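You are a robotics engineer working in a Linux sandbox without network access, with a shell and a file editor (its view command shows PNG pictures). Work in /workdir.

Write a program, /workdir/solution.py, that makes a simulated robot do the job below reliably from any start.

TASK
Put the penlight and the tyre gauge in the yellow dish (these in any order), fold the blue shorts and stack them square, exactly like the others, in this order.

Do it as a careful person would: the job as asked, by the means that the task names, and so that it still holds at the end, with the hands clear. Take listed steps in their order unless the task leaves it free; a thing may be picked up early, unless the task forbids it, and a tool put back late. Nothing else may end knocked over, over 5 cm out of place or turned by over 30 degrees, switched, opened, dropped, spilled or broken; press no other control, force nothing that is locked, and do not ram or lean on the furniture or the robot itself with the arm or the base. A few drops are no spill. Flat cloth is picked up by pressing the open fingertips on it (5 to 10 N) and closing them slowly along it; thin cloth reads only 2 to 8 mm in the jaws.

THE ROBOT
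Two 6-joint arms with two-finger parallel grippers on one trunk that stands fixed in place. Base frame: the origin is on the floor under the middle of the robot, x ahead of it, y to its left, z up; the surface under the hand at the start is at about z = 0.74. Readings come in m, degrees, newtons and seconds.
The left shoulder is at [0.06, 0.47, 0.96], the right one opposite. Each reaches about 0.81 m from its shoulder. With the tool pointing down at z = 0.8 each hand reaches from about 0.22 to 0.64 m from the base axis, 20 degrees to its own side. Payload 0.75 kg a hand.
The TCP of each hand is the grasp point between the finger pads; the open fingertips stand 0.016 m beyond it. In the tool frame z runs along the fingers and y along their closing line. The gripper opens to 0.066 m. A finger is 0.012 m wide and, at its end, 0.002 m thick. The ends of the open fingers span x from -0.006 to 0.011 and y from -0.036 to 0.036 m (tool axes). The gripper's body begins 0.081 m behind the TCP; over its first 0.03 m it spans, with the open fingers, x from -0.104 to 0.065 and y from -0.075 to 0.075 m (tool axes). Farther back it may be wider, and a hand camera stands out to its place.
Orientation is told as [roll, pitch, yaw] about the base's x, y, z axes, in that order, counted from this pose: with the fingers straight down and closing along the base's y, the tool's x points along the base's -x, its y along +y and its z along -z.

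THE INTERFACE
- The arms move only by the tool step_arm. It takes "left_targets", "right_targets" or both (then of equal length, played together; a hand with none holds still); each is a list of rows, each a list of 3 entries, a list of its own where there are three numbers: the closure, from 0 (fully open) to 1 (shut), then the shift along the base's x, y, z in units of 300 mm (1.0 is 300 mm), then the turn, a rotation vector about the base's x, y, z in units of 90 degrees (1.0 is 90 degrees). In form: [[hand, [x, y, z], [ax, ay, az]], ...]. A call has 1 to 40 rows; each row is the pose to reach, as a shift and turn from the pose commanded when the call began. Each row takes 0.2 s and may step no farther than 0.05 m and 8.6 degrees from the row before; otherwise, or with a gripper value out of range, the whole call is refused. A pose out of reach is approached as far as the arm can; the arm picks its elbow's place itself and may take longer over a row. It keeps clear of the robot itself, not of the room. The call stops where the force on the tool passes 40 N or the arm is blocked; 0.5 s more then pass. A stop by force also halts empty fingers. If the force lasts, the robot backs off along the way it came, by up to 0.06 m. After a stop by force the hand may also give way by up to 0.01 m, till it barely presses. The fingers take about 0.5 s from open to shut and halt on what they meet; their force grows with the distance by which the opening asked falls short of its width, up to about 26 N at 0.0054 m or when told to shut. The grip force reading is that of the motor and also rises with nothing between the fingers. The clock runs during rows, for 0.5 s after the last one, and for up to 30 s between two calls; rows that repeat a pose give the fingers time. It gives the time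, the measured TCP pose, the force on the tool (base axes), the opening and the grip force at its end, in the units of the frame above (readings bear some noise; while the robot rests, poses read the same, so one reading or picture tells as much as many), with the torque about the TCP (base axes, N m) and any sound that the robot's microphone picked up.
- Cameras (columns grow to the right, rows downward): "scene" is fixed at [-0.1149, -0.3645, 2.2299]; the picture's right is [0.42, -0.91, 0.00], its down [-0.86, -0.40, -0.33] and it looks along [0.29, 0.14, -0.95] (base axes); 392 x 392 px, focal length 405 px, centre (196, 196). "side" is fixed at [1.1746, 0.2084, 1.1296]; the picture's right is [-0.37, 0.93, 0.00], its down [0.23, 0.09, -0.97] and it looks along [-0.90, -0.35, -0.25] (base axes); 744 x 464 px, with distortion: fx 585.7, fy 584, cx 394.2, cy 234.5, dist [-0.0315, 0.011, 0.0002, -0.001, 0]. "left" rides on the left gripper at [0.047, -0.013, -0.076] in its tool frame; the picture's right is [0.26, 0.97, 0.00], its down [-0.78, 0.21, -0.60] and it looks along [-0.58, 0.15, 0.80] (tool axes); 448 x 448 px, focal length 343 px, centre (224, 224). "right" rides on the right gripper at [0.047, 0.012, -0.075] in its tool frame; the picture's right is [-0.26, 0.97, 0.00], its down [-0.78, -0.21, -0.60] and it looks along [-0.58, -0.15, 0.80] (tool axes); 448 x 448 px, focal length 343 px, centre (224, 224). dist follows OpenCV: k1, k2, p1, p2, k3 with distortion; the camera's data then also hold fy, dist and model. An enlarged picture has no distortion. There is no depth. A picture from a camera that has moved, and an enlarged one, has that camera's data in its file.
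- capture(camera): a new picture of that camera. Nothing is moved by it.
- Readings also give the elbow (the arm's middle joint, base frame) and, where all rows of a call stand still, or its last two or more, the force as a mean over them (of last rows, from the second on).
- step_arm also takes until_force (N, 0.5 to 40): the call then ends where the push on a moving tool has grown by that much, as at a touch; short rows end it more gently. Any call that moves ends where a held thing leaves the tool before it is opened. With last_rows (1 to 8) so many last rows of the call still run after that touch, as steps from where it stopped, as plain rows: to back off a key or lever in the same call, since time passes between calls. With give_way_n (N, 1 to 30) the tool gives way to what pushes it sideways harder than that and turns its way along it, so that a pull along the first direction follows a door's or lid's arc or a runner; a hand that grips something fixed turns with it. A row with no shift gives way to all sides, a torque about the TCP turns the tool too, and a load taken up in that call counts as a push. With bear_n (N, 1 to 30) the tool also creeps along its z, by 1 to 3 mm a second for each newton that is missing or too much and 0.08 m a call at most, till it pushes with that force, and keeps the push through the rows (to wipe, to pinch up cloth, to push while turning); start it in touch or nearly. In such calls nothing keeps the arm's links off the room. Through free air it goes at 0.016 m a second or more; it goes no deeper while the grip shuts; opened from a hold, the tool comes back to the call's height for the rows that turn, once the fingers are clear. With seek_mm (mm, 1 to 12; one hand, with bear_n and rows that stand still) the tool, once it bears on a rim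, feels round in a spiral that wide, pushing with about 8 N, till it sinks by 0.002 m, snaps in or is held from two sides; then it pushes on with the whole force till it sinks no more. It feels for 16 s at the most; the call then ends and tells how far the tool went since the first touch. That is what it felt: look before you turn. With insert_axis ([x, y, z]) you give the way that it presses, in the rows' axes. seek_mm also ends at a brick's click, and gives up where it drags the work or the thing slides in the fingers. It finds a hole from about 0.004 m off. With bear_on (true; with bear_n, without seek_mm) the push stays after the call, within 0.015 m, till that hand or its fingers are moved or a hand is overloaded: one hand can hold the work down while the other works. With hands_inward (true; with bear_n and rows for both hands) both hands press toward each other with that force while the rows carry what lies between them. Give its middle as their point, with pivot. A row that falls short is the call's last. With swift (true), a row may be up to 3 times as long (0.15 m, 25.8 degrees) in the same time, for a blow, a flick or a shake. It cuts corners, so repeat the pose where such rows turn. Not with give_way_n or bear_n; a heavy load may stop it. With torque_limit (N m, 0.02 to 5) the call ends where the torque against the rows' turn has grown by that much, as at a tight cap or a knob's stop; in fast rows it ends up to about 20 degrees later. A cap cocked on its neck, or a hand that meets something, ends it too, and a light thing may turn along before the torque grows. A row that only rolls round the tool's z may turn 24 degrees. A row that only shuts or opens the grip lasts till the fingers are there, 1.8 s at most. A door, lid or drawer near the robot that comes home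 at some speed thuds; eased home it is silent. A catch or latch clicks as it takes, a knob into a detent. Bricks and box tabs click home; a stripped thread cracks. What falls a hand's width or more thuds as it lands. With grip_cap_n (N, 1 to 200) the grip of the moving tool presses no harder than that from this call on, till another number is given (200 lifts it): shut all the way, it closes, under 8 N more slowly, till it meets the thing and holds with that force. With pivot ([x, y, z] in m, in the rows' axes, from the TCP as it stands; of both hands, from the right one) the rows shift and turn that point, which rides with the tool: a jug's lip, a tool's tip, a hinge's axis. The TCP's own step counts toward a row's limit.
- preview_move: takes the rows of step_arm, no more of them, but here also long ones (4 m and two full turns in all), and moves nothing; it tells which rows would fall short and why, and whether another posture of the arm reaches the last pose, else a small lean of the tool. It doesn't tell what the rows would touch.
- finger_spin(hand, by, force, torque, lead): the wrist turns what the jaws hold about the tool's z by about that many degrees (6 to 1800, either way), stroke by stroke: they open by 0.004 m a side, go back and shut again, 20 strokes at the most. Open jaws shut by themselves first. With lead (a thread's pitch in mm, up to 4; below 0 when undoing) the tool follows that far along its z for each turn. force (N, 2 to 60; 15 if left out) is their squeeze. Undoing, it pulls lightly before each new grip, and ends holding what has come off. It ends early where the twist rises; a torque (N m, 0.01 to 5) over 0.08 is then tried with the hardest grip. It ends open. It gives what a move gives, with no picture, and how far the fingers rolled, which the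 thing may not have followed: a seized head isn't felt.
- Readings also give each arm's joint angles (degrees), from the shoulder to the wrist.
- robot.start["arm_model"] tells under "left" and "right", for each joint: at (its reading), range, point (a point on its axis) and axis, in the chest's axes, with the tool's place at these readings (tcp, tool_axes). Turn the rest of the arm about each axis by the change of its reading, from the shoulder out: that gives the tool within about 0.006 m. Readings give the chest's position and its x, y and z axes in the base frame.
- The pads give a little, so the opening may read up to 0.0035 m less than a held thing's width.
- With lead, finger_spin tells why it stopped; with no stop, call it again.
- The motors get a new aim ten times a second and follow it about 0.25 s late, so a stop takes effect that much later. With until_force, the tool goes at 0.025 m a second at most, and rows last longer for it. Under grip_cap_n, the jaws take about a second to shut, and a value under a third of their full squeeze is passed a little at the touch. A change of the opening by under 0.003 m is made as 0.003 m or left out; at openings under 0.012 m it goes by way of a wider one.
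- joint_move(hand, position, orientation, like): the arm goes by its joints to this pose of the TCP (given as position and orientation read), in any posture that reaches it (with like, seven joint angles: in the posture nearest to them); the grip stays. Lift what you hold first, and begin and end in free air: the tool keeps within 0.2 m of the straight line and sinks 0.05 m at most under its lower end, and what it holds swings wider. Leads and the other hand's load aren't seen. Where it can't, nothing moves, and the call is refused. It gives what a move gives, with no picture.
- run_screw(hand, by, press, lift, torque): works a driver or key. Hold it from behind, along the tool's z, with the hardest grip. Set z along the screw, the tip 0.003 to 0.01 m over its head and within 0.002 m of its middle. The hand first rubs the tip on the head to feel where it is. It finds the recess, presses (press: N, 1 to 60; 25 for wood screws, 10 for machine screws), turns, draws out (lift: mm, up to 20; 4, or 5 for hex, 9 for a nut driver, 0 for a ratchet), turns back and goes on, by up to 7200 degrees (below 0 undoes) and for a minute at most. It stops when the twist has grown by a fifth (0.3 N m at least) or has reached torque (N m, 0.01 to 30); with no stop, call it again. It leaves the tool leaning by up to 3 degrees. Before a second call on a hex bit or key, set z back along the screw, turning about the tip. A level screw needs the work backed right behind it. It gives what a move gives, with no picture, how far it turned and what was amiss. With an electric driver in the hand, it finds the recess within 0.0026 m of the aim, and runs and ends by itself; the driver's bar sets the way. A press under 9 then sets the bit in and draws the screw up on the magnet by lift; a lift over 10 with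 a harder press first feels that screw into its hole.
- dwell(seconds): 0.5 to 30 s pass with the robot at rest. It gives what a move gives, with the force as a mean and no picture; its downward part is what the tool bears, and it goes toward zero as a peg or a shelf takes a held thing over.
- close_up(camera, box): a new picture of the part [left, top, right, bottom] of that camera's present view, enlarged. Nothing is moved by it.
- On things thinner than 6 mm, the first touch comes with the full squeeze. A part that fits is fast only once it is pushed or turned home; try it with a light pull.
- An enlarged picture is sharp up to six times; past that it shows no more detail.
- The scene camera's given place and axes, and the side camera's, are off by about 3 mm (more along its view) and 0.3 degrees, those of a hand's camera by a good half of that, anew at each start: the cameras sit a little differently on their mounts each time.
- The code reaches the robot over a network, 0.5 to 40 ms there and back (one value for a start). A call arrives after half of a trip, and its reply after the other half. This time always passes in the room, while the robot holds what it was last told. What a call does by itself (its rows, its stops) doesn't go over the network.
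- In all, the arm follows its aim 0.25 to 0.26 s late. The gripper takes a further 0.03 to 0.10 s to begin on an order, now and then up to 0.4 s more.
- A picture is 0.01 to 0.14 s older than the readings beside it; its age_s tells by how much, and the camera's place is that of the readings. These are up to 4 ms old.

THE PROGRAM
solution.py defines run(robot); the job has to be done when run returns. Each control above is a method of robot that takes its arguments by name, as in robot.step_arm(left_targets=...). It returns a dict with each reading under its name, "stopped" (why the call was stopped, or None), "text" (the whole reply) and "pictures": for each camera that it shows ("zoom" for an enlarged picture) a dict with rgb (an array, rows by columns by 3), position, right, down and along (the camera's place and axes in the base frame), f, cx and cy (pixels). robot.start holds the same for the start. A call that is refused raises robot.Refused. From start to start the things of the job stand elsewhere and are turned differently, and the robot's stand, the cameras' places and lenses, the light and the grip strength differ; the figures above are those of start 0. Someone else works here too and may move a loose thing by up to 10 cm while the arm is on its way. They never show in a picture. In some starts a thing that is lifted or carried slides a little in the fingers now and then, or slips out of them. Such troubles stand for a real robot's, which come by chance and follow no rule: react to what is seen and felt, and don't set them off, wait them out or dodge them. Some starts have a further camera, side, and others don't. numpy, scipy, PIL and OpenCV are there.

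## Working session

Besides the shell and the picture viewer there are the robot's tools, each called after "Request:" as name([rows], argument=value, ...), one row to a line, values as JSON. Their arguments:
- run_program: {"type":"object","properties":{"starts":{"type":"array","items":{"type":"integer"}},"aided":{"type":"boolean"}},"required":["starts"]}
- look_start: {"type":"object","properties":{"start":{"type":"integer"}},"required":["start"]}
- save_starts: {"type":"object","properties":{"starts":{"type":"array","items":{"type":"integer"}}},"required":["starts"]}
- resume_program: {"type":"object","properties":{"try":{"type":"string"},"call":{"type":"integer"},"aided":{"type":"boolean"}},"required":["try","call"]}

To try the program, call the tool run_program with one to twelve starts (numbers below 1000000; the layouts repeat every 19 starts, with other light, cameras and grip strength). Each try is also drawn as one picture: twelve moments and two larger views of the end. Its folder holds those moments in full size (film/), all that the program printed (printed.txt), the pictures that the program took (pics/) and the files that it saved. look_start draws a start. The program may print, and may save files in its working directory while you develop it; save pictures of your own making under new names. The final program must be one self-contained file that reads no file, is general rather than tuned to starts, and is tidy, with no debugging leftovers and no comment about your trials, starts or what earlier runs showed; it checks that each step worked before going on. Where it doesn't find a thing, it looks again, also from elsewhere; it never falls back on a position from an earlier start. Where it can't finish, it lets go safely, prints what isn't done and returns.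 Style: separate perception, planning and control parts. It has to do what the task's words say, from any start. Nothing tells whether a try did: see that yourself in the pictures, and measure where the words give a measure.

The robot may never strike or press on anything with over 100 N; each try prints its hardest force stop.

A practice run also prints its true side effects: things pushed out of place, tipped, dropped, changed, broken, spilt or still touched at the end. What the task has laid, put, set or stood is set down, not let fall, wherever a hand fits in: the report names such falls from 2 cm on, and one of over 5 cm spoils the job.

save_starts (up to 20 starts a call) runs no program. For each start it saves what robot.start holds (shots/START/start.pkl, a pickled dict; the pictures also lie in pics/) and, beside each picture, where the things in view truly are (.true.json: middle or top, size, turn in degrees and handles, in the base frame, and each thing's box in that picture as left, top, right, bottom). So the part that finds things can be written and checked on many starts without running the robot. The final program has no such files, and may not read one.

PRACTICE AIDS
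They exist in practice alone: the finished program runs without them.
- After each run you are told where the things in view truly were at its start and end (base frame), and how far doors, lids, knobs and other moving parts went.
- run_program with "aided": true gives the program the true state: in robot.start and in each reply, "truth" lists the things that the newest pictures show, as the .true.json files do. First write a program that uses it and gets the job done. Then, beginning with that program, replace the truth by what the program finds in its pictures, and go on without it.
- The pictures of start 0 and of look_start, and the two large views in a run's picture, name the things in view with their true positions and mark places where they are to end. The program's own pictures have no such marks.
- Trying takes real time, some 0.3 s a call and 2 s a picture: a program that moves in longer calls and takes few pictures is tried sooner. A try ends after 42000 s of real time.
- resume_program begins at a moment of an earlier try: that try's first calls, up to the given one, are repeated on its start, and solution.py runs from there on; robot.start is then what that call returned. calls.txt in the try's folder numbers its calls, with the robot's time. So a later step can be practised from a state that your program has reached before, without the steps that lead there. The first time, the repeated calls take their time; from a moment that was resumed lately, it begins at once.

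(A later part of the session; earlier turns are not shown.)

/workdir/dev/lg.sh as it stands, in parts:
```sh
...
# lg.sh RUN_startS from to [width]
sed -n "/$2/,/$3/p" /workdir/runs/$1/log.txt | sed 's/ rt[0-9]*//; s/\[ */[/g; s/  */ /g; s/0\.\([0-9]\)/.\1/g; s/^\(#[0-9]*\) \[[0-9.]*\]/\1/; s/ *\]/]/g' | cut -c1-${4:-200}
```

Request:
run_program(starts=[133,134,135,137,138,140,141,142,144,145,146,151], aided=true)

```text
start 133: the program ran to its end; ended at 866 s after 651 calls; force stops 0; side effects: none; picture: runs/032_start133/film.png
truly, at the start (base frame, m): penlight middle [0.282, 0.1, 0.751], turned -90.0 degrees; yellow dish inside top [0.32, -0.67, 0.744], turned -90.0 degrees; tyre gauge middle [0.343, 0.278, 0.749], turned -22.0 degrees; blue shorts middle [0.521, 0.103, 0.777], its own corners (two of the hem, then the upper outer ends) [[0.509, 0.058, 0.745], [0.639, 0.064, 0.745], [0.64, 0.168, 0.75], [0.493, 0.197, 0.746]], the middle of its top edge [0.597, 0.122, 0.745], 18% lying open; grey laundry tray middle [0.542, 0.109, 0.762], turned -1.0 degrees
truly, at the end (base frame, m): penlight middle [0.301, -0.659, 0.755], turned 92.0 degrees; yellow dish inside top [0.32, -0.67, 0.744], turned -90.0 degrees; tyre gauge middle [0.339, -0.669, 0.753], turned 92.0 degrees; blue shorts middle [0.39, 0.026, 0.761], its own corners (two of the hem, then the upper outer ends) [[0.346, 0.336, 0.779], [0.528, -0.024, 0.745], [0.35, -0.075, 0.741], [0.202, 0.003, 0.747]], the middle of its top edge [0.332, -0.107, 0.766], 38% lying open; yellow dish middle [0.32, -0.67, 0.752], turned -90.0 degrees
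Not done: the shorts are not folded and stacked (the waistband is not found).
Not done: the tray is not back in its place (the shorts lie in its way).

start 134: the program ran to its end; ended at 469 s after 322 calls; force stops 0; side effects: none; picture: runs/032_start134/film.png
truly, at the start (base frame, m): penlight middle [0.301, 0.319, 0.751], turned 115.0 degrees; yellow dish inside top [0.27, -0.32, 0.744], turned -90.0 degrees; tyre gauge middle [0.29, 0.574, 0.749], turned 156.0 degrees; blue shorts middle [0.513, 0.505, 0.777], its own corners (two of the hem, then the upper outer ends) [[0.5, 0.46, 0.745], [0.63, 0.462, 0.745], [0.635, 0.566, 0.75], [0.488, 0.6, 0.746]], the middle of its top edge [0.59, 0.521, 0.745], 18% lying open; yellow dish middle [0.27, -0.32, 0.752], turned -90.0 degrees; folded blue shorts middle [0.534, -0.274, 0.764], turned -92.0 degrees; folded blue shorts middle [0.525, -0.272, 0.748], turned -95.0 degrees; grey laundry tray middle [0.534, 0.51, 0.762], turned -3.0 degrees
truly, at the end (base frame, m): penlight middle [0.254, -0.315, 0.755], turned 84.0 degrees; yellow dish inside top [0.27, -0.32, 0.744], turned -90.0 degrees; tyre gauge middle [0.288, -0.313, 0.753], turned 84.0 degrees; blue shorts middle [0.508, -0.251, 0.783], its own corners (two of the hem, then the upper outer ends) [[0.566, -0.395, 0.794], [0.559, -0.416, 0.774], [0.654, -0.331, 0.797], [0.665, -0.271, 0.785]], the middle of its top edge [0.66, -0.161, 0.784], 31% lying open

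start 135: the program ran to its end; ended at 478 s after 324 calls; force stops 1, the hardest at 50 N; side effects: work shorts on the floor; picture: runs/032_start135/film.png
truly, at the start (base frame, m): penlight middle [0.461, 0.478, 0.751], turned 80.0 degrees; yellow dish inside top [0.42, -0.37, 0.744], turned -90.0 degrees; tyre gauge middle [0.399, 0.481, 0.749], turned -108.0 degrees; blue shorts middle [0.644, 0.415, 0.777], its own corners (two of the hem, then the upper outer ends) [[0.632, 0.37, 0.745], [0.762, 0.375, 0.745], [0.764, 0.48, 0.75], [0.617, 0.51, 0.746]], the middle of its top edge [0.72, 0.434, 0.745], 18% lying open
truly, at the end (base frame, m): penlight middle [0.399, -0.374, 0.755], turned -91.0 degrees; yellow dish inside top [0.42, -0.37, 0.744], turned -90.0 degrees; tyre gauge middle [0.434, -0.358, 0.753], turned 88.0 degrees; blue shorts middle [0.289, 0.029, 0.036], its own corners (two of the hem, then the upper outer ends) [[0.351, -0.039, 0.002], [0.444, 0.156, 0.001], [0.204, 0.055, 0.07], [0.231, 0.075, 0.079]], the middle of its top edge [0.131, 0.139, 0.053], 28% lying open
Not done: the shorts are not folded and stacked (the shorts are not to be seen).
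Not done: the tray is not back in its place (the shorts are not to be seen).

start 137: the program ran to its end; ended at 918 s after 683 calls; force stops 0; side effects: none; picture: runs/032_start137/film.png
truly, at the start (base frame, m): penlight middle [0.352, 0.516, 0.751], turned 118.0 degrees; yellow dish inside top [0.37, -0.42, 0.744], turned -90.0 degrees; tyre gauge middle [0.527, 0.224, 0.749], turned -26.0 degrees; blue shorts middle [0.59, 0.456, 0.777], its own corners (two of the hem, then the upper outer ends) [[0.587, 0.41, 0.745], [0.714, 0.441, 0.745], [0.694, 0.544, 0.75], [0.544, 0.543, 0.746]], the middle of its top edge [0.66, 0.49, 0.745], 18% lying open; grey laundry tray middle [0.609, 0.466, 0.762], turned 10.0 degrees
truly, at the end (base frame, m): penlight middle [0.345, -0.414, 0.755], turned 91.0 degrees; yellow dish inside top [0.368, -0.42, 0.744], turned -90.0 degrees; tyre gauge middle [0.379, -0.425, 0.753], turned -93.0 degrees; blue shorts middle [0.379, 0.09, 0.76], its own corners (two of the hem, then the upper outer ends) [[0.477, -0.041, 0.742], [0.404, 0.078, 0.741], [0.346, 0.331, 0.741], [0.435, 0.015, 0.764]], the middle of its top edge [0.42, 0.173, 0.749], 29% lying open
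Not done: the shorts are not folded and stacked (the waistband is not found).
Not done: the tray is not back in its place (the shorts lie in its way).

start 138: the program ran to its end; ended at 439 s after 302 calls; force stops 0; side effects: none; picture: runs/032_start138/film.png
truly, at the start (base frame, m): penlight middle [0.288, 0.385, 0.751], turned 64.0 degrees; yellow dish inside top [0.27, -0.42, 0.744], turned -90.0 degrees; tyre gauge middle [0.374, 0.292, 0.749], turned 168.0 degrees; blue shorts middle [0.468, 0.465, 0.777], its own corners (two of the hem, then the upper outer ends) [[0.458, 0.42, 0.745], [0.588, 0.431, 0.745], [0.585, 0.535, 0.75], [0.437, 0.558, 0.746]], the middle of its top edge [0.543, 0.487, 0.745], 18% lying open; grey laundry tray middle [0.489, 0.472, 0.762], turned 1.0 degrees; folded blue shorts middle [0.504, -0.313, 0.764], turned -65.0 degrees; folded blue shorts middle [0.487, -0.301, 0.748], turned -68.0 degrees
truly, at the end (base frame, m): penlight middle [0.251, -0.429, 0.755], turned -91.0 degrees; yellow dish inside top [0.27, -0.42, 0.744], turned -90.0 degrees; tyre gauge middle [0.285, -0.413, 0.753], turned 85.0 degrees; blue shorts middle [0.484, -0.281, 0.782], its own corners (two of the hem, then the upper outer ends) [[0.619, -0.341, 0.777], [0.616, -0.372, 0.774], [0.652, -0.27, 0.804], [0.628, -0.208, 0.779]], the middle of its top edge [0.567, -0.119, 0.788], 33% lying open; yellow dish middle [0.27, -0.42, 0.752], turned -90.0 degrees

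start 140: the program ran to its end; ended at 775 s after 558 calls; force stops 0; side effects: none; picture: runs/032_start140/film.png
truly, at the start (base frame, m): penlight middle [0.384, 0.471, 0.751], turned -126.0 degrees; yellow dish inside top [0.37, -0.52, 0.744], turned -90.0 degrees; tyre gauge middle [0.381, 0.287, 0.749], turned 149.0 degrees; blue shorts middle [0.6, 0.297, 0.777], its own corners (two of the hem, then the upper outer ends) [[0.58, 0.255, 0.745], [0.709, 0.236, 0.745], [0.729, 0.338, 0.75], [0.59, 0.394, 0.746]], the middle of its top edge [0.678, 0.301, 0.745], 18% lying open; grey laundry tray middle [0.621, 0.299, 0.762], turned -12.0 degrees
truly, at the end (base frame, m): penlight middle [0.349, -0.532, 0.755], turned -81.0 degrees; yellow dish inside top [0.37, -0.52, 0.744], turned -90.0 degrees; tyre gauge middle [0.381, -0.528, 0.753], turned -84.0 degrees; blue shorts middle [0.378, 0.089, 0.761], its own corners (two of the hem, then the upper outer ends) [[0.351, -0.04, 0.742], [0.426, -0.091, 0.745], [0.384, 0.225, 0.741], [0.411, 0.209, 0.742]], the middle of its top edge [0.386, 0.362, 0.754], 33% lying open; yellow dish middle [0.37, -0.52, 0.752], turned -90.0 degrees
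Not done: the shorts are not folded and stacked (the left hand does not reach [ 0.46 -0.05  0.76]).
Not done: the tray is not back in its place (the shorts lie in its way).

start 141: the program ran to its end; ended at 944 s after 652 calls; force stops 0; side effects: none; picture: runs/032_start141/film.png
truly, at the start (base frame, m): penlight middle [0.439, 0.425, 0.751], turned 111.0 degrees; yellow dish inside top [0.42, -0.37, 0.744], turned -90.0 degrees; tyre gauge middle [0.399, 0.305, 0.749], turned 105.0 degrees; blue shorts middle [0.621, 0.473, 0.777], its own corners (two of the hem, then the upper outer ends) [[0.609, 0.428, 0.745], [0.74, 0.432, 0.745], [0.742, 0.537, 0.75], [0.594, 0.567, 0.746]], the middle of its top edge [0.697, 0.49, 0.745], 18% lying open
truly, at the end (base frame, m): penlight middle [0.398, -0.352, 0.755], turned 90.0 degrees; yellow dish inside top [0.42, -0.37, 0.744], turned -90.0 degrees; tyre gauge middle [0.433, -0.357, 0.753], turned 86.0 degrees; blue shorts middle [0.565, 0.043, 0.76], its own corners (two of the hem, then the upper outer ends) [[0.465, 0.149, 0.741], [0.581, 0.146, 0.779], [0.54, -0.139, 0.755], [0.513, -0.064, 0.743]], the middle of its top edge [0.542, -0.076, 0.741], 30% lying open
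Not done: the shorts are not folded and stacked (the shorts do not lie flat).
Not done: the tray is not back in its place (the shorts lie in its way).

start 142: the program ran to its end; ended at 498 s after 351 calls; force stops 0; side effects: none; picture: runs/032_start142/film.png
truly, at the start (base frame, m): penlight middle [0.248, 0.442, 0.751], turned -69.0 degrees; yellow dish inside top [0.27, -0.42, 0.744], turned -90.0 degrees; tyre gauge middle [0.27, 0.209, 0.749], turned -80.0 degrees; blue shorts middle [0.475, 0.473, 0.777], its own corners (two of the hem, then the upper outer ends) [[0.458, 0.43, 0.745], [0.588, 0.419, 0.745], [0.603, 0.522, 0.75], [0.46, 0.57, 0.746]], the middle of its top edge [0.553, 0.482, 0.745], 18% lying open; grey laundry tray middle [0.497, 0.476, 0.762], turned -9.0 degrees; folded blue shorts middle [0.497, -0.328, 0.764], turned -109.0 degrees
truly, at the end (base frame, m): penlight middle [0.251, -0.433, 0.755], turned -87.0 degrees; yellow dish inside top [0.27, -0.42, 0.744], turned -90.0 degrees; tyre gauge middle [0.284, -0.427, 0.753], turned -88.0 degrees; blue shorts middle [0.474, -0.303, 0.782], its own corners (two of the hem, then the upper outer ends) [[0.509, -0.431, 0.785], [0.49, -0.462, 0.781], [0.61, -0.4, 0.81], [0.626, -0.382, 0.785]], the middle of its top edge [0.654, -0.244, 0.801], 31% lying open; yellow dish middle [0.27, -0.42, 0.752], turned -90.0 degrees

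start 144: the program ran to its end; ended at 510 s after 341 calls; force stops 0; side effects: none; picture: runs/032_start144/film.png
truly, at the start (base frame, m): penlight middle [0.296, 0.329, 0.751], turned 124.0 degrees; yellow dish inside top [0.27, -0.57, 0.744], turned -90.0 degrees; tyre gauge middle [0.268, 0.089, 0.749], turned -159.0 degrees; blue shorts middle [0.495, 0.303, 0.777], its own corners (two of the hem, then the upper outer ends) [[0.477, 0.26, 0.745], [0.607, 0.248, 0.745], [0.622, 0.352, 0.75], [0.48, 0.4, 0.746]], the middle of its top edge [0.573, 0.311, 0.745], 18% lying open; grey laundry tray middle [0.516, 0.306, 0.762], turned -9.0 degrees
truly, at the end (base frame, m): penlight middle [0.238, -0.581, 0.755], turned -79.0 degrees; yellow dish inside top [0.259, -0.572, 0.744], turned -91.0 degrees; tyre gauge middle [0.275, -0.578, 0.753], turned -83.0 degrees; blue shorts middle [0.483, -0.503, 0.783], its own corners (two of the hem, then the upper outer ends) [[0.511, -0.659, 0.786], [0.473, -0.664, 0.786], [0.59, -0.593, 0.807], [0.569, -0.633, 0.781]], the middle of its top edge [0.653, -0.484, 0.782], 30% lying open; yellow dish middle [0.259, -0.572, 0.752], turned -91.0 degrees

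start 145: the program ran to its end; ended at 482 s after 323 calls; force stops 0; side effects: none; picture: runs/032_start145/film.png
truly, at the start (base frame, m): penlight middle [0.297, 0.483, 0.751], turned 156.0 degrees; yellow dish inside top [0.32, -0.47, 0.744], turned -90.0 degrees; tyre gauge middle [0.33, 0.408, 0.749], turned -32.0 degrees; blue shorts middle [0.556, 0.4, 0.777], its own corners (two of the hem, then the upper outer ends) [[0.535, 0.359, 0.745], [0.663, 0.337, 0.745], [0.687, 0.438, 0.75], [0.549, 0.498, 0.746]], the middle of its top edge [0.634, 0.402, 0.745], 18% lying open; grey laundry tray middle [0.577, 0.402, 0.762], turned -14.0 degrees
truly, at the end (base frame, m): penlight middle [0.302, -0.487, 0.755], turned -91.0 degrees; yellow dish inside top [0.32, -0.47, 0.744], turned -90.0 degrees; tyre gauge middle [0.335, -0.472, 0.753], turned 89.0 degrees; blue shorts middle [0.561, -0.391, 0.782], its own corners (two of the hem, then the upper outer ends) [[0.634, -0.526, 0.788], [0.608, -0.548, 0.774], [0.711, -0.434, 0.808], [0.726, -0.408, 0.786]], the middle of its top edge [0.711, -0.283, 0.788], 31% lying open; yellow dish middle [0.32, -0.47, 0.752], turned -90.0 degrees

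start 146: the program ran to its end; ended at 894 s after 621 calls; force stops 1, the hardest at 40 N; side effects: none; picture: runs/032_start146/film.png
truly, at the start (base frame, m): penlight middle [0.425, 0.517, 0.751], turned -106.0 degrees; yellow dish inside top [0.42, -0.37, 0.744], turned -90.0 degrees; tyre gauge middle [0.37, 0.393, 0.749], turned 66.0 degrees; blue shorts middle [0.624, 0.47, 0.777], its own corners (two of the hem, then the upper outer ends) [[0.609, 0.426, 0.745], [0.74, 0.422, 0.745], [0.748, 0.526, 0.75], [0.603, 0.566, 0.746]], the middle of its top edge [0.701, 0.483, 0.745], 18% lying open; grey laundry tray middle [0.645, 0.475, 0.762], turned -6.0 degrees
truly, at the end (base frame, m): penlight middle [0.4, -0.355, 0.755], turned 85.0 degrees; yellow dish inside top [0.42, -0.37, 0.744], turned -90.0 degrees; tyre gauge middle [0.433, -0.37, 0.753], turned -91.0 degrees; blue shorts middle [0.455, 0.024, 0.771], its own corners (two of the hem, then the upper outer ends) [[0.461, -0.111, 0.741], [0.526, 0.062, 0.741], [0.451, -0.073, 0.82], [0.42, 0.095, 0.813]], the middle of its top edge [0.504, 0.017, 0.822], 18% lying open
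Not done: the shorts are not folded and stacked (the left hand does not reach [ 0.53 -0.03  0.76]).
Not done: the tray is not back in its place (the shorts lie in its way).

start 151: the program ran to its end; ended at 301 s after 217 calls; force stops 0; side effects: shorts finds was pushed out of place; picture: runs/032_start151/film.png
truly, at the start (base frame, m): penlight middle [0.245, 0.14, 0.751], turned 156.0 degrees; yellow dish inside top [0.27, -0.62, 0.744], turned -90.0 degrees; tyre gauge middle [0.244, 0.372, 0.749], turned 61.0 degrees; blue shorts middle [0.448, 0.265, 0.777], its own corners (two of the hem, then the upper outer ends) [[0.432, 0.221, 0.745], [0.563, 0.217, 0.745], [0.572, 0.321, 0.75], [0.427, 0.361, 0.746]], the middle of its top edge [0.525, 0.278, 0.745], 18% lying open; grey laundry tray middle [0.469, 0.269, 0.762], turned -6.0 degrees
truly, at the end (base frame, m): penlight middle [0.266, -0.004, 0.751], turned 97.0 degrees; yellow dish inside top [0.296, -0.888, 0.744], turned -69.0 degrees; tyre gauge middle [0.244, 0.372, 0.749], turned 61.0 degrees; blue shorts middle [0.453, 0.266, 0.776], its own corners (two of the hem, then the upper outer ends) [[0.435, 0.223, 0.745], [0.571, 0.213, 0.745], [0.581, 0.316, 0.75], [0.439, 0.363, 0.746]], the middle of its top edge [0.532, 0.274, 0.745], 18% lying open; yellow dish middle [0.296, -0.888, 0.752], turned -69.0 degrees
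Not done: the penlight is not in the dish (the dish is not to be seen).
Not done: the tyre gauge is not in the dish (the dish is not to be seen).
Not done: the shorts are not folded and stacked (the dish is not to be seen).
Not done: the pile is not back in its place (the dish is not to be seen).
Not done: the dish does not hold both things at the end (the dish is not to be seen).
```

```bash
cd /workdir; for s in 133 134 135 137 138 140 141 142 144 145 146 151; do echo "== $s: $(grep -E '^(STAGE|SETBACK)' runs/032_start$s/log.txt | sed 's/STAGE //; s/SETBACK /!/' | tr '\n' ',' | cut -c1-700)"; done; python3 dev/t_union.py 032 380 3; grep -h "measure_pack\|measure_strip\|measure_stack" runs/032_start*/log.txt /dev/null -H | sed 's/runs.032_start//; s/.log.txt://'
```

```text
== 133: room,corner,down,table,hung,flat,!the waistband's middle is not caught,down,corner,table,down,table,down,table,down,table,down,table,hung,flat,!the shorts do not lie flat,down,corner,table,down,table,down,table,down,table,down,table,down,table,down,!the waistband is not found,down,!the waistband is not found,push,pushed,!the shorts lie in its way,end,
== 134: room,corner,hung,flat,line,halved,packed,fetched,stacked,push,pushed,end,
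== 135: room,corner,hung,flat,!the hands would meet,down,corner,table,down,down,table,down,!the shorts are not to be seen,down,corner,!the shorts are not to be seen,down,corner,!the shorts are not to be seen,down,corner,!the shorts are not to be seen,down,corner,!the shorts are not to be seen,down,corner,!the shorts are not to be seen,down,corner,!the shorts are not to be seen,down,!the shorts are not to be seen,push,pushed,!the shorts are not to be seen,end,
== 137: room,corner,hung,flat,!the hands would meet,down,corner,table,down,table,down,table,down,table,down,table,down,table,hung,flat,!the shorts do not lie flat,down,corner,table,down,table,down,table,down,down,table,down,table,down,table,down,!the waistband is not found,down,!the waistband is not found,push,pushed,!the shorts lie in its way,end,
== 138: room,corner,hung,flat,line,halved,packed,fetched,stacked,push,pushed,end,
== 140: room,corner,hung,flat,line,halved,packed,fetched,stacked,back,packed,!the shorts are not folded neatly,off,down,corner,table,down,table,down,table,down,down,table,down,table,hung,flat,!the shorts do not lie flat,down,corner,table,down,table,down,down,table,down,down,table,down,table,!the left hand does not reach [ 0.46 -0.05  0.76],down,!the left hand does not reach [ 0.46 -0.05  0.76],push,pushed,!the shorts lie in its way,end,
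== 141: room,corner,hung,flat,line,halved,!the shorts are not halved neatly,down,corner,table,!the right hand does not reach [0.48 0.07 0.76],down,corner,table,down,down,table,down,table,down,table,down,table,down,down,table,down,!the waistband is not found,down,corner,table,down,table,down,down,table,hung,flat,!the shorts do not lie flat,down,!the shorts do not lie flat,push,pushed,!the shorts lie in its way,end,
== 142: room,corner,hung,flat,line,halved,packed,fetched,stacked,push,pushed,end,
== 144: room,corner,hung,flat,line,halved,packed,fetched,stacked,push,pushed,end,
== 145: room,corner,hung,flat,line,halved,packed,fetched,stacked,push,pushed,end,
== 146: room,corner,down,table,down,table,down,down,table,down,table,down,down,table,hung,flat,!the shorts do not lie flat,down,corner,table,down,table,down,table,down,down,table,!the left hand does not reach [ 0.53 -0.03  0.76],down,!the left hand does not reach [ 0.53 -0.03  0.76],push,pushed,!the shorts lie in its way,end,
== 151: !the dish is not to be seen,!the dish is not to be seen,room,!the dish is not to be seen,push,!the dish is not to be seen,end,!the dish is not to be seen,
032_start134 0.307x0.280 lo[-0.001 -0.303] hi[0.278 0.004] 0.320x0.286 lo[-0.02 -0.31] hi[0.278 0.01 ]
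032_start138 0.308x0.281 lo[-0.001 -0.305] hi[0.278 0.004] 0.313x0.289 lo[-0.009 -0.309] hi[0.28  0.004]
032_start140 0.307x0.284 lo[-0.002 -0.302] hi[0.28  0.004] 0.330x0.288 lo[-0.02  -0.317] hi[0.281 0.027]
032_start142 0.307x0.270 lo[ 0.002 -0.304] hi[0.272 0.005] 0.306x0.291 lo[-0.015 -0.303] hi[0.273 0.004]
032_start144 0.308x0.267 lo[ 0.002 -0.304] hi[0.271 0.006] 0.307x0.273 lo[-0.001 -0.303] hi[0.271 0.005]
032_start145 0.308x0.284 lo[-0.003 -0.304] hi[0.279 0.004] 0.318x0.298 lo[-0.025 -0.308] hi[0.279 0.003]
134   = measure_strip (F([0.259 0.213] -91.4), 0.005)
134   = measure_pack (Box(F([0.367 0.212] 17.9) 0.275x0.314), 0.007)
134   = measure_stack Box(F([ 0.425 -0.121] -70.9) 0.319x0.287)
138   = measure_strip (F([0.261 0.221] -94.7), 0.004)
138   = measure_pack (Box(F([0.376 0.194] 0.9) 0.276x0.312), 0.006)
138   = measure_stack Box(F([ 0.429 -0.145] -75.5) 0.313x0.289)
140   = measure_strip (F([0.3   0.225] -90.6), 0.004)
140   = measure_pack (Box(F([0.445 0.199] 11.0) 0.281x0.315), 0.007)
140   = measure_stack Box(F([ 0.438 -0.147] -82.2) 0.330x0.288)
140   = measure_pack (Box(F([0.397 0.171] 6.7) 0.263x0.329), 0.017)
141   = measure_strip (F([0.327 0.227] -87.1), 0.019)
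142   = measure_strip (F([0.273 0.225] -96.7), 0.003)
142   = measure_pack (Box(F([0.372 0.182] 1.2) 0.287x0.298), 0.008)
142   = measure_stack Box(F([ 0.415 -0.148] -78.7) 0.306x0.291)
144   = measure_strip (F([0.257 0.242] -94.1), 0.004)
144   = measure_pack (Box(F([0.364 0.196] 9.7) 0.277x0.290), 0.008)
144   = measure_stack Box(F([ 0.421 -0.149] -79.3) 0.307x0.272)
145   = measure_strip (F([0.27  0.227] -92.4), 0.003)
145   = measure_pack (Box(F([0.396 0.187] 3.1) 0.283x0.305), 0.006)
145   = measure_stack Box(F([ 0.417 -0.148] -81.6) 0.319x0.297)
```

View /workdir/view/a.png

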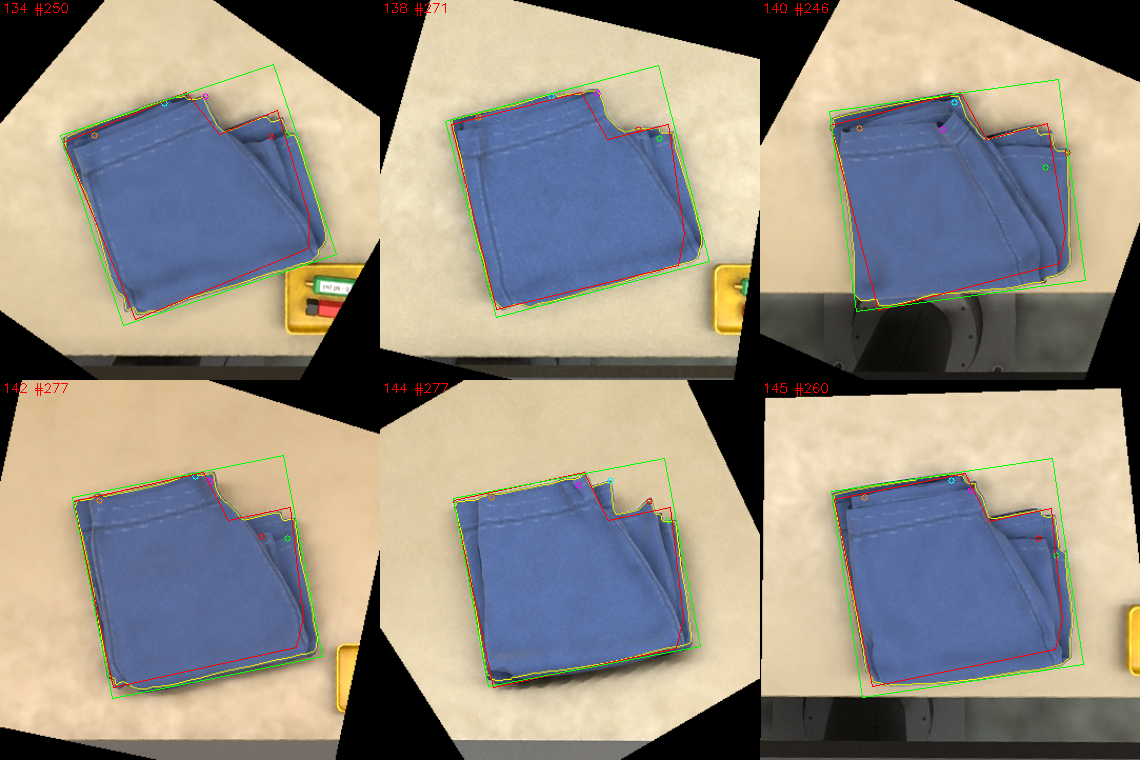

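```bash
cd /workdir; cat dev/lg.sh; for s in 135 137; do echo "== $s"; awk '/STAGE hung/{f=1} f{print} /SETBACK/{if(f)exit}' runs/032_start$s/log.txt | sed 's/ rt[0-9]*//' | cut -c1-200 | tail -32; done; echo; head -60 runs/032_start151/log.txt | sed 's/ rt[0-9]*//' | cut -c1-150
```

```text
#!/bin/bash
# lg.sh RUN_startS from to [width]
sed -n "/$2/,/$3/p" /workdir/runs/$1/log.txt | sed 's/ rt[0-9]*//; s/\[ */[/g; s/  */ /g; s/0\.\([0-9]\)/.\1/g; s/^\(#[0-9]*\) \[[0-9.]*\]/\1/; s/ *\]/]/g' | cut -c1-${4:-200}
== 135
STAGE hung
#175 [238.6] lay<lay_flat | l [0.395 0.244 1.273] e[-3 -6  8] F[-2  0 -6] o0.0025 g22 y-20 t25 | r [ 0.397 -0.077  1.27 ] e[-1  3  5] F[-3 -3 -6] o0.0029 g22 y21 t44
#176 [245.1] lay<lay_flat | l [0.645 0.234 0.781] e[-14 -16   6] F[-7 -2  1] o0.0027 g22 y-21 t14 | r [ 0.647 -0.071  0.785] e[-12   9  10] F[1 5 2] o0.0029 g22 y22 t45
#177 [247.2] release<lay_flat | l [0.652 0.247 0.78 ] e[-7 -3  5] F[-5  2  0] o0.0451 g0 y-20 t15 | r [ 0.646 -0.07   0.785] e[-13   9  10] F[-2  0  0] o0.0454 g0 y22 t44
#178 [248.1] withdraw<release | l [0.635 0.253 0.832] e[ -9   0 -21] F[ 7 -3 -1] o0.0451 g0 y-20 t13 | r [ 0.615 -0.104  0.816] e[ -7  -3 -22] F[ 4  3 -1] o0.0454 g0 y21 t42
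STAGE flat
#179 [253.7] park<look_at_shorts | l [0.109 0.731 1.005] e[-1  1  5] F[2 3 1] o0.0451 g0 y45 t2 | r [ 0.112 -0.733  1.009] e[ 2 -3  9] F[ 0 -4  1] o0.0454 g0 y-45 t3
#180 close_up scene cloth [[0.371, 0.278, 0.746], [0.43, -0.15, 0.742], [0.666, -0.059, 0.748], [0.614, 0.22, 0.741]] neck [0.572, 0.084, 0.771] open 0.49 top 0.79
   = inner_hem_corners [[0.402, 0.063], [0.396, 0.065]]
#181 [259.9] hover<take_hems | r [0.404 0.055 0.822] e[-3 -7  5] F[-2 -5  1] o0.066 g0 y12 t35
#182 capture right
   = inner_hem_corners [[0.423, 0.053], [0.414, 0.066]]
#183 [261.7] press<pinch | r [0.427 0.059 0.766] e[-3 -3 19] F[-5 -5  9] o0.066 g0 y12 t36
#184 [262.4] _bear<press | r [0.429 0.061 0.766] e[-1 -2 24] F[-4 -5 12] o0.066 g0 y13 t37
#185 [264.6] _roll_level<press | r [0.428 0.06  0.765] e[-1 -2 23] F[-3 -6 11] o0.0657 g0 y12 t36
#186 [266.7] _roll_level<press | r [0.427 0.06  0.765] e[-2  0 23] F[-4 -6 11] o0.066 g0 y13 t36
#187 [268.9] _roll_level<press | r [0.428 0.057 0.765] e[-1 -1 23] F[-3 -6 12] o0.066 g0 y13 t36
#188 [271.8] shut<pinch | r [0.429 0.06  0.764] e[ 0  1 22] F[-2 -3  9] o0.0043 g22 y13 t37
#189 [273.1] pinch<take_hems | r [0.423 0.051 0.783] e[ -6  -9 -21] F[ 2  3 -2] o0.0043 g22 y13 t34
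SETBACK the hands would meet
== 137
STAGE hung
#156 [201.6] lay<lay_flat | l [0.346 0.245 1.255] e[  8 -10 -10] F[ 2 -6  1] o0.0007 g33 y-21 t14 | r [ 0.335 -0.08   1.27 ] e[-3  6  5] F[-2  1 -6] o0.0035 g32 y21 t35
#157 [207.7] lay<lay_flat | l [0.656 0.247 0.776] e[-7 -8  1] F[-1 -2  1] o0.0007 g33 y-21 t15 | r [ 0.656 -0.079  0.783] e[-6  7  8] F[1 3 2] o0.0032 g33 y21 t45
#158 [208.8] release<lay_flat | l [0.658 0.256 0.774] e[-4  0 -1] F[-2  1  1] o0.0455 g0 y-20 t15 | r [ 0.66  -0.086  0.781] e[-2  0  6] F[ 0 -1  1] o0.0451 g0 y21 t45
#159 [209.7] withdraw<release | l [0.643 0.259 0.825] e[ -5   0 -28] F[ 7 -2 -1] o0.0455 g0 y-20 t13 | r [ 0.622 -0.112  0.816] e[ -4  -6 -21] F[ 6  4 -1] o0.0451 g0 y21 t43
STAGE flat
#160 [215.3] park<look_at_shorts | l [0.113 0.732 0.999] e[ 3  2 -1] F[1 3 0] o0.0455 g0 y45 t1 | r [ 0.111 -0.73   1.006] e[1 0 6] F[ 1 -4  0] o0.0451 g0 y-45 t2
#161 close_up scene cloth [[0.31, 0.248, 0.744], [0.329, -0.162, 0.758], [0.663, -0.075, 0.742], [0.636, 0.232, 0.741]] neck [0.603, 0.084, 0.744] open 0.56 top 0.817
   = inner_hem_corners [[0.374, 0.017], [0.322, 0.055]]
#162 [221.1] hover<take_hems | r [0.36  0.028 0.825] e[-4 -7  5] F[-1 -4  1] o0.0661 g0 y30 t8
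#163 capture right
   = inner_hem_corners [[0.384, 0.008], [0.346, 0.044]]
#164 [222.8] press<close_gap | r [0.382 0.028 0.764] e[-2 -2 13] F[-2 -1  4] o0.0661 g0 y30 t8
#165 [223.5] _bear<press | r [0.384 0.029 0.763] e[ 0  0 20] F[-5 -5 13] o0.0661 g0 y30 t9
#166 [225.7] _roll_level<press | r [0.384 0.028 0.762] e[ 2  1 20] F[ 1  0 12] o0.0658 g0 y30 t9
#167 [227.4] _roll_level<press | r [0.38  0.027 0.762] e[ 0  1 19] F[-1 -1 10] o0.0661 g0 y30 t9
#168 [229.1] _roll_level<press | r [0.382 0.026 0.762] e[ 2  1 19] F[-5 -7 15] o0.0658 g0 y30 t9
#169 [230.4] close_gap<take_hems | r [0.384 0.028 0.761] e[ 4  4 19] F[-2 -4 12] o0.0364 g1 y30 t10
#170 [231.9] close_gap<take_hems | r [0.374 0.012 0.763] e[ -3  -9 -18] F[ 3  5 -1] o0.0392 g0 y30 t7
#171 [232.7] close_gap<take_hems | r [0.38  0.027 0.804] e[ -3  -7 -13] F[-1 -4  0] o0.0392 g0 y30 t7
#172 [233.4] hover<take_hems | r [0.375 0.02  0.799] e[ -6  -5 -21] F[ 5  6 -1] o0.0661 g0 y30 t6
#173 capture right
   = inner_hem_corners [[0.349, 0.005], [0.331, 0.037]]
#174 [234.9] press<pinch | r [0.384 0.028 0.762] e[-2 -1 11] F[0 2 2] o0.0661 g0 y30 t8
#175 [235.6] _bear<press | r [0.386 0.03  0.761] e[ 0  2 23] F[-4 -3 13] o0.0661 g0 y30 t9
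#176 [237.8] _roll_level<press | r [0.384 0.028 0.763] e[ 2  2 24] F[-2 -5 14] o0.0658 g0 y30 t9
#177 [239.9] _roll_level<press | r [0.382 0.026 0.762] e[ 1  2 23] F[-2 -3 13] o0.0658 g0 y30 t9
#178 [242.0] _roll_level<press | r [0.382 0.025 0.761] e[ 2  2 23] F[-1 -1 12] o0.0658 g0 y30 t9
#179 [244.3] shut<pinch | r [0.382 0.026 0.761] e[ 2  3 22] F[ 2  4 14] o0.0073 g21 y30 t10
#180 [245.6] pinch<take_hems | r [0.377 0.014 0.777] e[ -5 -12 -24] F[ 1  0 -2] o0.0038 g26 y30 t6
SETBACK the hands would meet

#1 [5.0] park<__init__ | l [0.109 0.729 1.   ] e[-1 -1  0] F[1 4 1] o0.066 g0 y45 t1 | r [ 0.112 -0.73   1.005] e[2 0 5] F[ 1 -4  1] o0.066 g0 y-45 t2
#2 capture scene cloth [[0.432, 0.221, 0.745], [0.563, 0.217, 0.745], [0.572, 0.321, 0.75], [0.427, 0.361, 0.746]] neck [0.525, 0.278, 0.745] open 0.1
#3 capture scene
#4 capture scene
#5 close_up scene
   = find_tray Box(F([0.469 0.267] -5.7) 0.298x0.226)
#6 capture scene
#7 close_up scene
   = pile F([ 0.542 -0.455] -19.2)
#8 close_up scene
   = find_thing penlight Box(F([0.252 0.128] -23.6) 0.066x0.027)
#9 close_up scene
   = find_thing dish Box(F([ 0.274 -0.624] -90.0) 0.150x0.102)
#10 close_up scene
   = find_thing tyre gauge Box(F([0.24  0.358] 60.3) 0.073x0.030)
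#11 [9.9] hover<pick_up | l [0.229 0.14  0.825] e[0 2 9] F[1 0 1] o0.0524 g0 y-24 t1
#12 capture left
   = find_thing penlight Box(F([0.247 0.126] -19.7) 0.066x0.025)
#13 [10.6] lower<pick_up | l [0.241 0.131 0.788] e[-5  7  6] F[-2  3  1] o0.0524 g0 y-24 t0
#14 [11.3] lower<pick_up | l [0.248 0.124 0.79 ] e[-4  4  5] F[-2  4  1] o0.0524 g0 y-24 t0
#15 [12.1] lower<pick_up | l [0.248 0.124 0.79 ] e[-2  1  4] F[0 0 0] o0.0524 g0 y-24 t0
#16 [13.2] lower<pick_up | l [0.248 0.124 0.765] e[-1 -1  8] F[ 1 -2  2] o0.0524 g0 y-24 t1
#17 [13.9] lower<pick_up | l [0.247 0.126 0.759] e[ 0 -2  9] F[ 0 -1  7] o0.0524 g0 y-24 t1
#18 [14.6] lower<pick_up | l [0.247 0.126 0.759] e[ 0 -2  6] F[ 2 -3  7] o0.0524 g0 y-24 t1
#19 [16.1] shut<pick_up | l [0.246 0.128 0.759] e[-1  0  5] F[ 0 -3  6] o0.0228 g29 y-24 t1
#20 [17.2] pick_up<put_in_dish | l [0.242 0.136 0.794] e[ -5   8 -10] F[-1  1 -4] o0.0228 g29 y-24 t2
#21 [19.9] set_down<put_in_dish | l [ 0.274 -0.015  0.8  ] e[-1  5 -1] F[-2  6  0] o0.0228 g29 y-90 t1
#22 [20.6] lower<set_down | l [ 0.275 -0.02   0.793] e[-1  5 -1] F[-3  6  0] o0.0228 g29 y-90 t1
#23 [21.7] lower<set_down | l [ 0.276 -0.022  0.768] e[0 3 3] F[1 0 1] o0.0228 g29 y-90 t1
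#24 [22.4] lower<set_down | l [ 0.276 -0.021  0.763] e[0 2 4] F[ 0 -2  0] o0.0228 g29 y-90 t1
#25 [23.2] lower<set_down | l [ 0.275 -0.021  0.76 ] e[0 1 5] F[ 1 -1  7] o0.0228 g29 y-90 t1
#26 [23.9] lower<set_down | l [ 0.275 -0.021  0.76 ] e[0 1 2] F[ 3 -6  4] o0.0228 g29 y-90 t1
#27 [24.8] let_go<set_down | l [ 0.274 -0.02   0.759] e[0 1 2] F[0 0 1] o0.0478 g0 y-90 t1
#28 [25.7] withdraw<let_go | l [ 0.271 -0.012  0.823] e[ -4   9 -25] F[-1  2 -2] o0.0478 g0 y-90 t3
#29 [31.3] park<look_from_above | l [0.11  0.732 1.002] e[0 2 2] F[0 4 0] o0.0478 g0 y45 t1
#30 close_up scene
   = find_thing penlight Box(F([ 0.279 -0.018] -90.0) 0.066x0.026)
#31 close_up scene
   = find_thing dish Box(F([ 0.274 -0.624] -90.0) 0.150x0.102)
#32 close_up scene
   = find_thing tyre gauge Box(F([0.24  0.358] 60.9) 0.072x0.030)
#33 [36.5] hover<pick_up | r [ 0.277 -0.048  0.825] e[-2 -5  9] F[ 0 -2  1] o0.0522 g0 y90 t2
#34 capture right
   = find_thing penlight Box(F([ 0.28  -0.009] 82.7) 0.072x0.025)
#35 [37.4] lower<pick_up | r [ 0.28  -0.009  0.786] e[-2 -6  4] F[-3 -6  0] o0.0522 g0 y90 t2
#36 [38.1] lower<pick_up | r [ 0.28  -0.01   0.786] e[-2 -7 -1] F[-2 -5  1] o0.0522 g0 y90 t2
#37 [38.8] lower<pick_up | r [ 0.279 -0.009  0.789] e[-3 -7 -3] F[-2 -4 -1] o0.0522 g0 y90 t2
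#38 [40.0] lower<pick_up | r [ 0.28  -0.006  0.77 ] e[-3 -4  6] F[-1 -2  1] o0.0522 g0 y90 t2
#39 [40.7] lower<pick_up | r [ 0.281 -0.005  0.767] e[-2  0  9] F[1 1 2] o0.0522 g0 y90 t1
#40 [41.4] lower<pick_up | r [ 0.279 -0.01   0.759] e[-2 -1  8] F[0 1 1] o0.0522 g0 y90 t1
#41 [42.1] lower<pick_up | r [ 0.279 -0.01   0.758] e[-3 -1 10] F[-1 -2  7] o0.0522 g0 y90 t1
#42 [42.8] lower<pick_up | r [ 0.279 -0.01   0.758] e[-3 -1  7] F[-2 -3  5] o0.052 g0 y90 t1
#43 [43.7] shut<pick_up | r [ 0.28  -0.01   0.758] e[-2 -2  7] F[-3 -4  2] o0.0228 g29 y90 t1
#44 [44.9] pick_up<put_in_dish | r [ 0.276 -0.019  0.783] e[ -6 -11 -19] F[-1 -1 -2] o0.0228 g29 y90 t4
#45 [50.6] lay_in<put_in_dish | r [ 0.254 -0.621  0.81 ] e[-3  5  9] F[-2  2  1] o0.0226 g29 y-90 t4
#46 capture right
   = refind_dish F([ 0.259 -0.708] -84.0)
#47 [52.4] lay_in<put_in_dish | r [ 0.241 -0.707  0.809] e[-1  4  8] F[-2  4  0] o0.0228 g30 y-84 t4
#48 capture right
   = refind_dish F([ 0.261 -0.794] -78.0)
```

View /workdir/runs/032_start151/film.png

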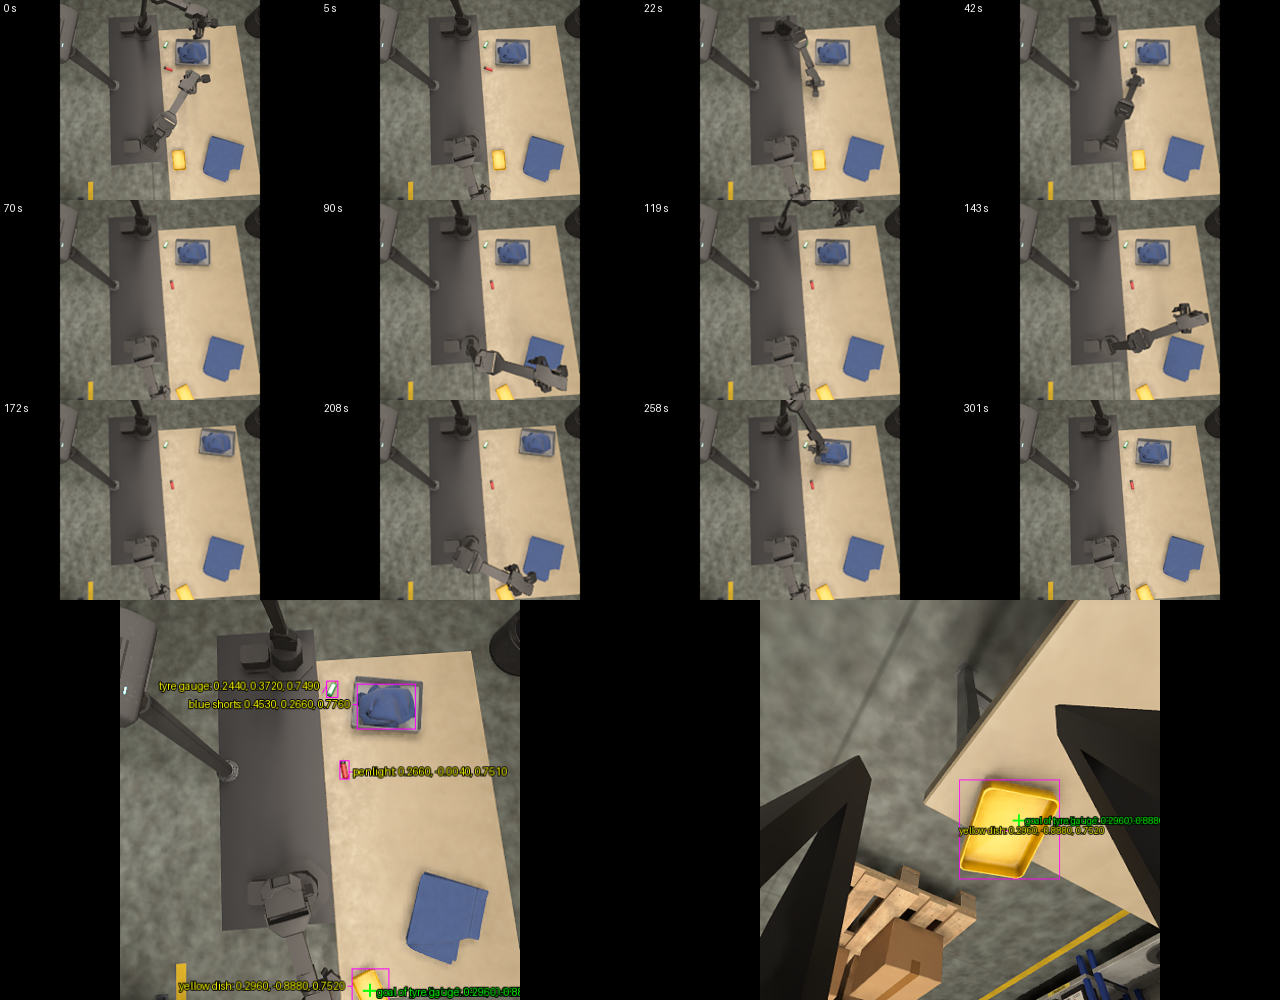

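```bash
cd /workdir; sed -n 60,82p runs/032_start151/log.txt | sed 's/ rt[0-9]*//' | cut -c1-150; python3 dev/stages.py 032_start151 380 4 start:right:0 start:right:1 start:right:2 start:right:3
```

```text
   = refind_dish F([ 0.261 -0.794] -78.0)
#49 [54.2] lay_in<put_in_dish | r [ 0.242 -0.791  0.808] e[-2  7  7] F[-2  3  1] o0.023 g29 y-78 t4
#50 capture right
   = refind_dish F([ 0.279 -0.876] -72.0)
#51 [60.0] set_down<lay_in | r [ 0.274 -0.024  0.804] e[-1 -5  3] F[-2 -5 -1] o0.023 g29 y90 t4
#52 [60.7] lower<set_down | r [ 0.275 -0.02   0.794] e[-2 -7  3] F[-3 -5  1] o0.023 g28 y90 t5
#53 [61.8] lower<set_down | r [ 0.277 -0.015  0.774] e[ 0 -2 13] F[ 0 -4  7] o0.0224 g28 y90 t3
#54 [62.5] lower<set_down | r [ 0.277 -0.015  0.773] e[ 0 -2 10] F[-1 -3  6] o0.0224 g29 y90 t3
#55 [63.5] let_go<set_down | r [ 0.276 -0.016  0.769] e[-1 -4  5] F[-1 -2  1] o0.0472 g0 y90 t4
#56 [64.4] withdraw<let_go | r [ 0.276 -0.017  0.838] e[ -2  -9 -16] F[ 0 -1 -2] o0.0472 g0 y90 t7
#57 [69.9] park<look_from_above | r [ 0.111 -0.732  1.004] e[ 1 -2  4] F[ 2 -3  0] o0.0472 g0 y-45 t2
#58 close_up scene
   = find_thing penlight Box(F([ 0.267 -0.019] -82.9) 0.067x0.027)
#59 close_up scene
   = find_thing dish None
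#60 [72.7] view_by_hand<look_by_hand | r [ 0.278 -0.624  1.067] e[-2  0  7] F[-3  1 -2] o0.066 g0 y-1 t18
#61 capture right
   = find_thing dish None
#62 [75.5] park<look_from_above | r [ 0.11  -0.732  1.006] e[ 0 -2  6] F[ 1 -5  2] o0.066 g0 y-45 t2
#63 close_up scene
   = find_thing dish None
#64 close_up scene
   = find_thing dish None
```

View /workdir/view/a.png

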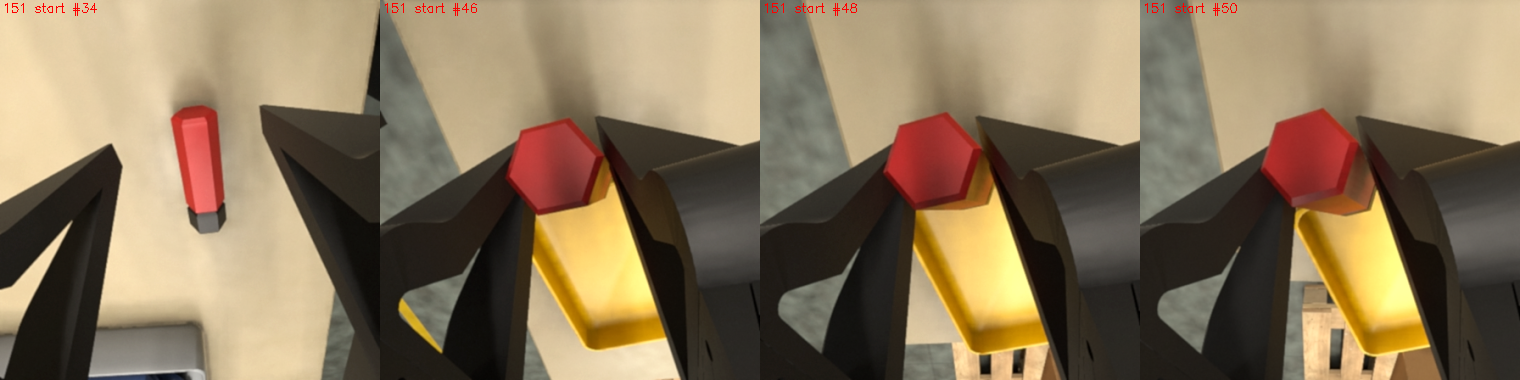

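```bash
cd /workdir; python3 dev/stages.py 032_start135,032_start137,032_start140,032_start141,032_start133,032_start134,032_start138,032_start145 300 4 flat:zoom:0 halved:zoom:0
```

```text
(no output)
```

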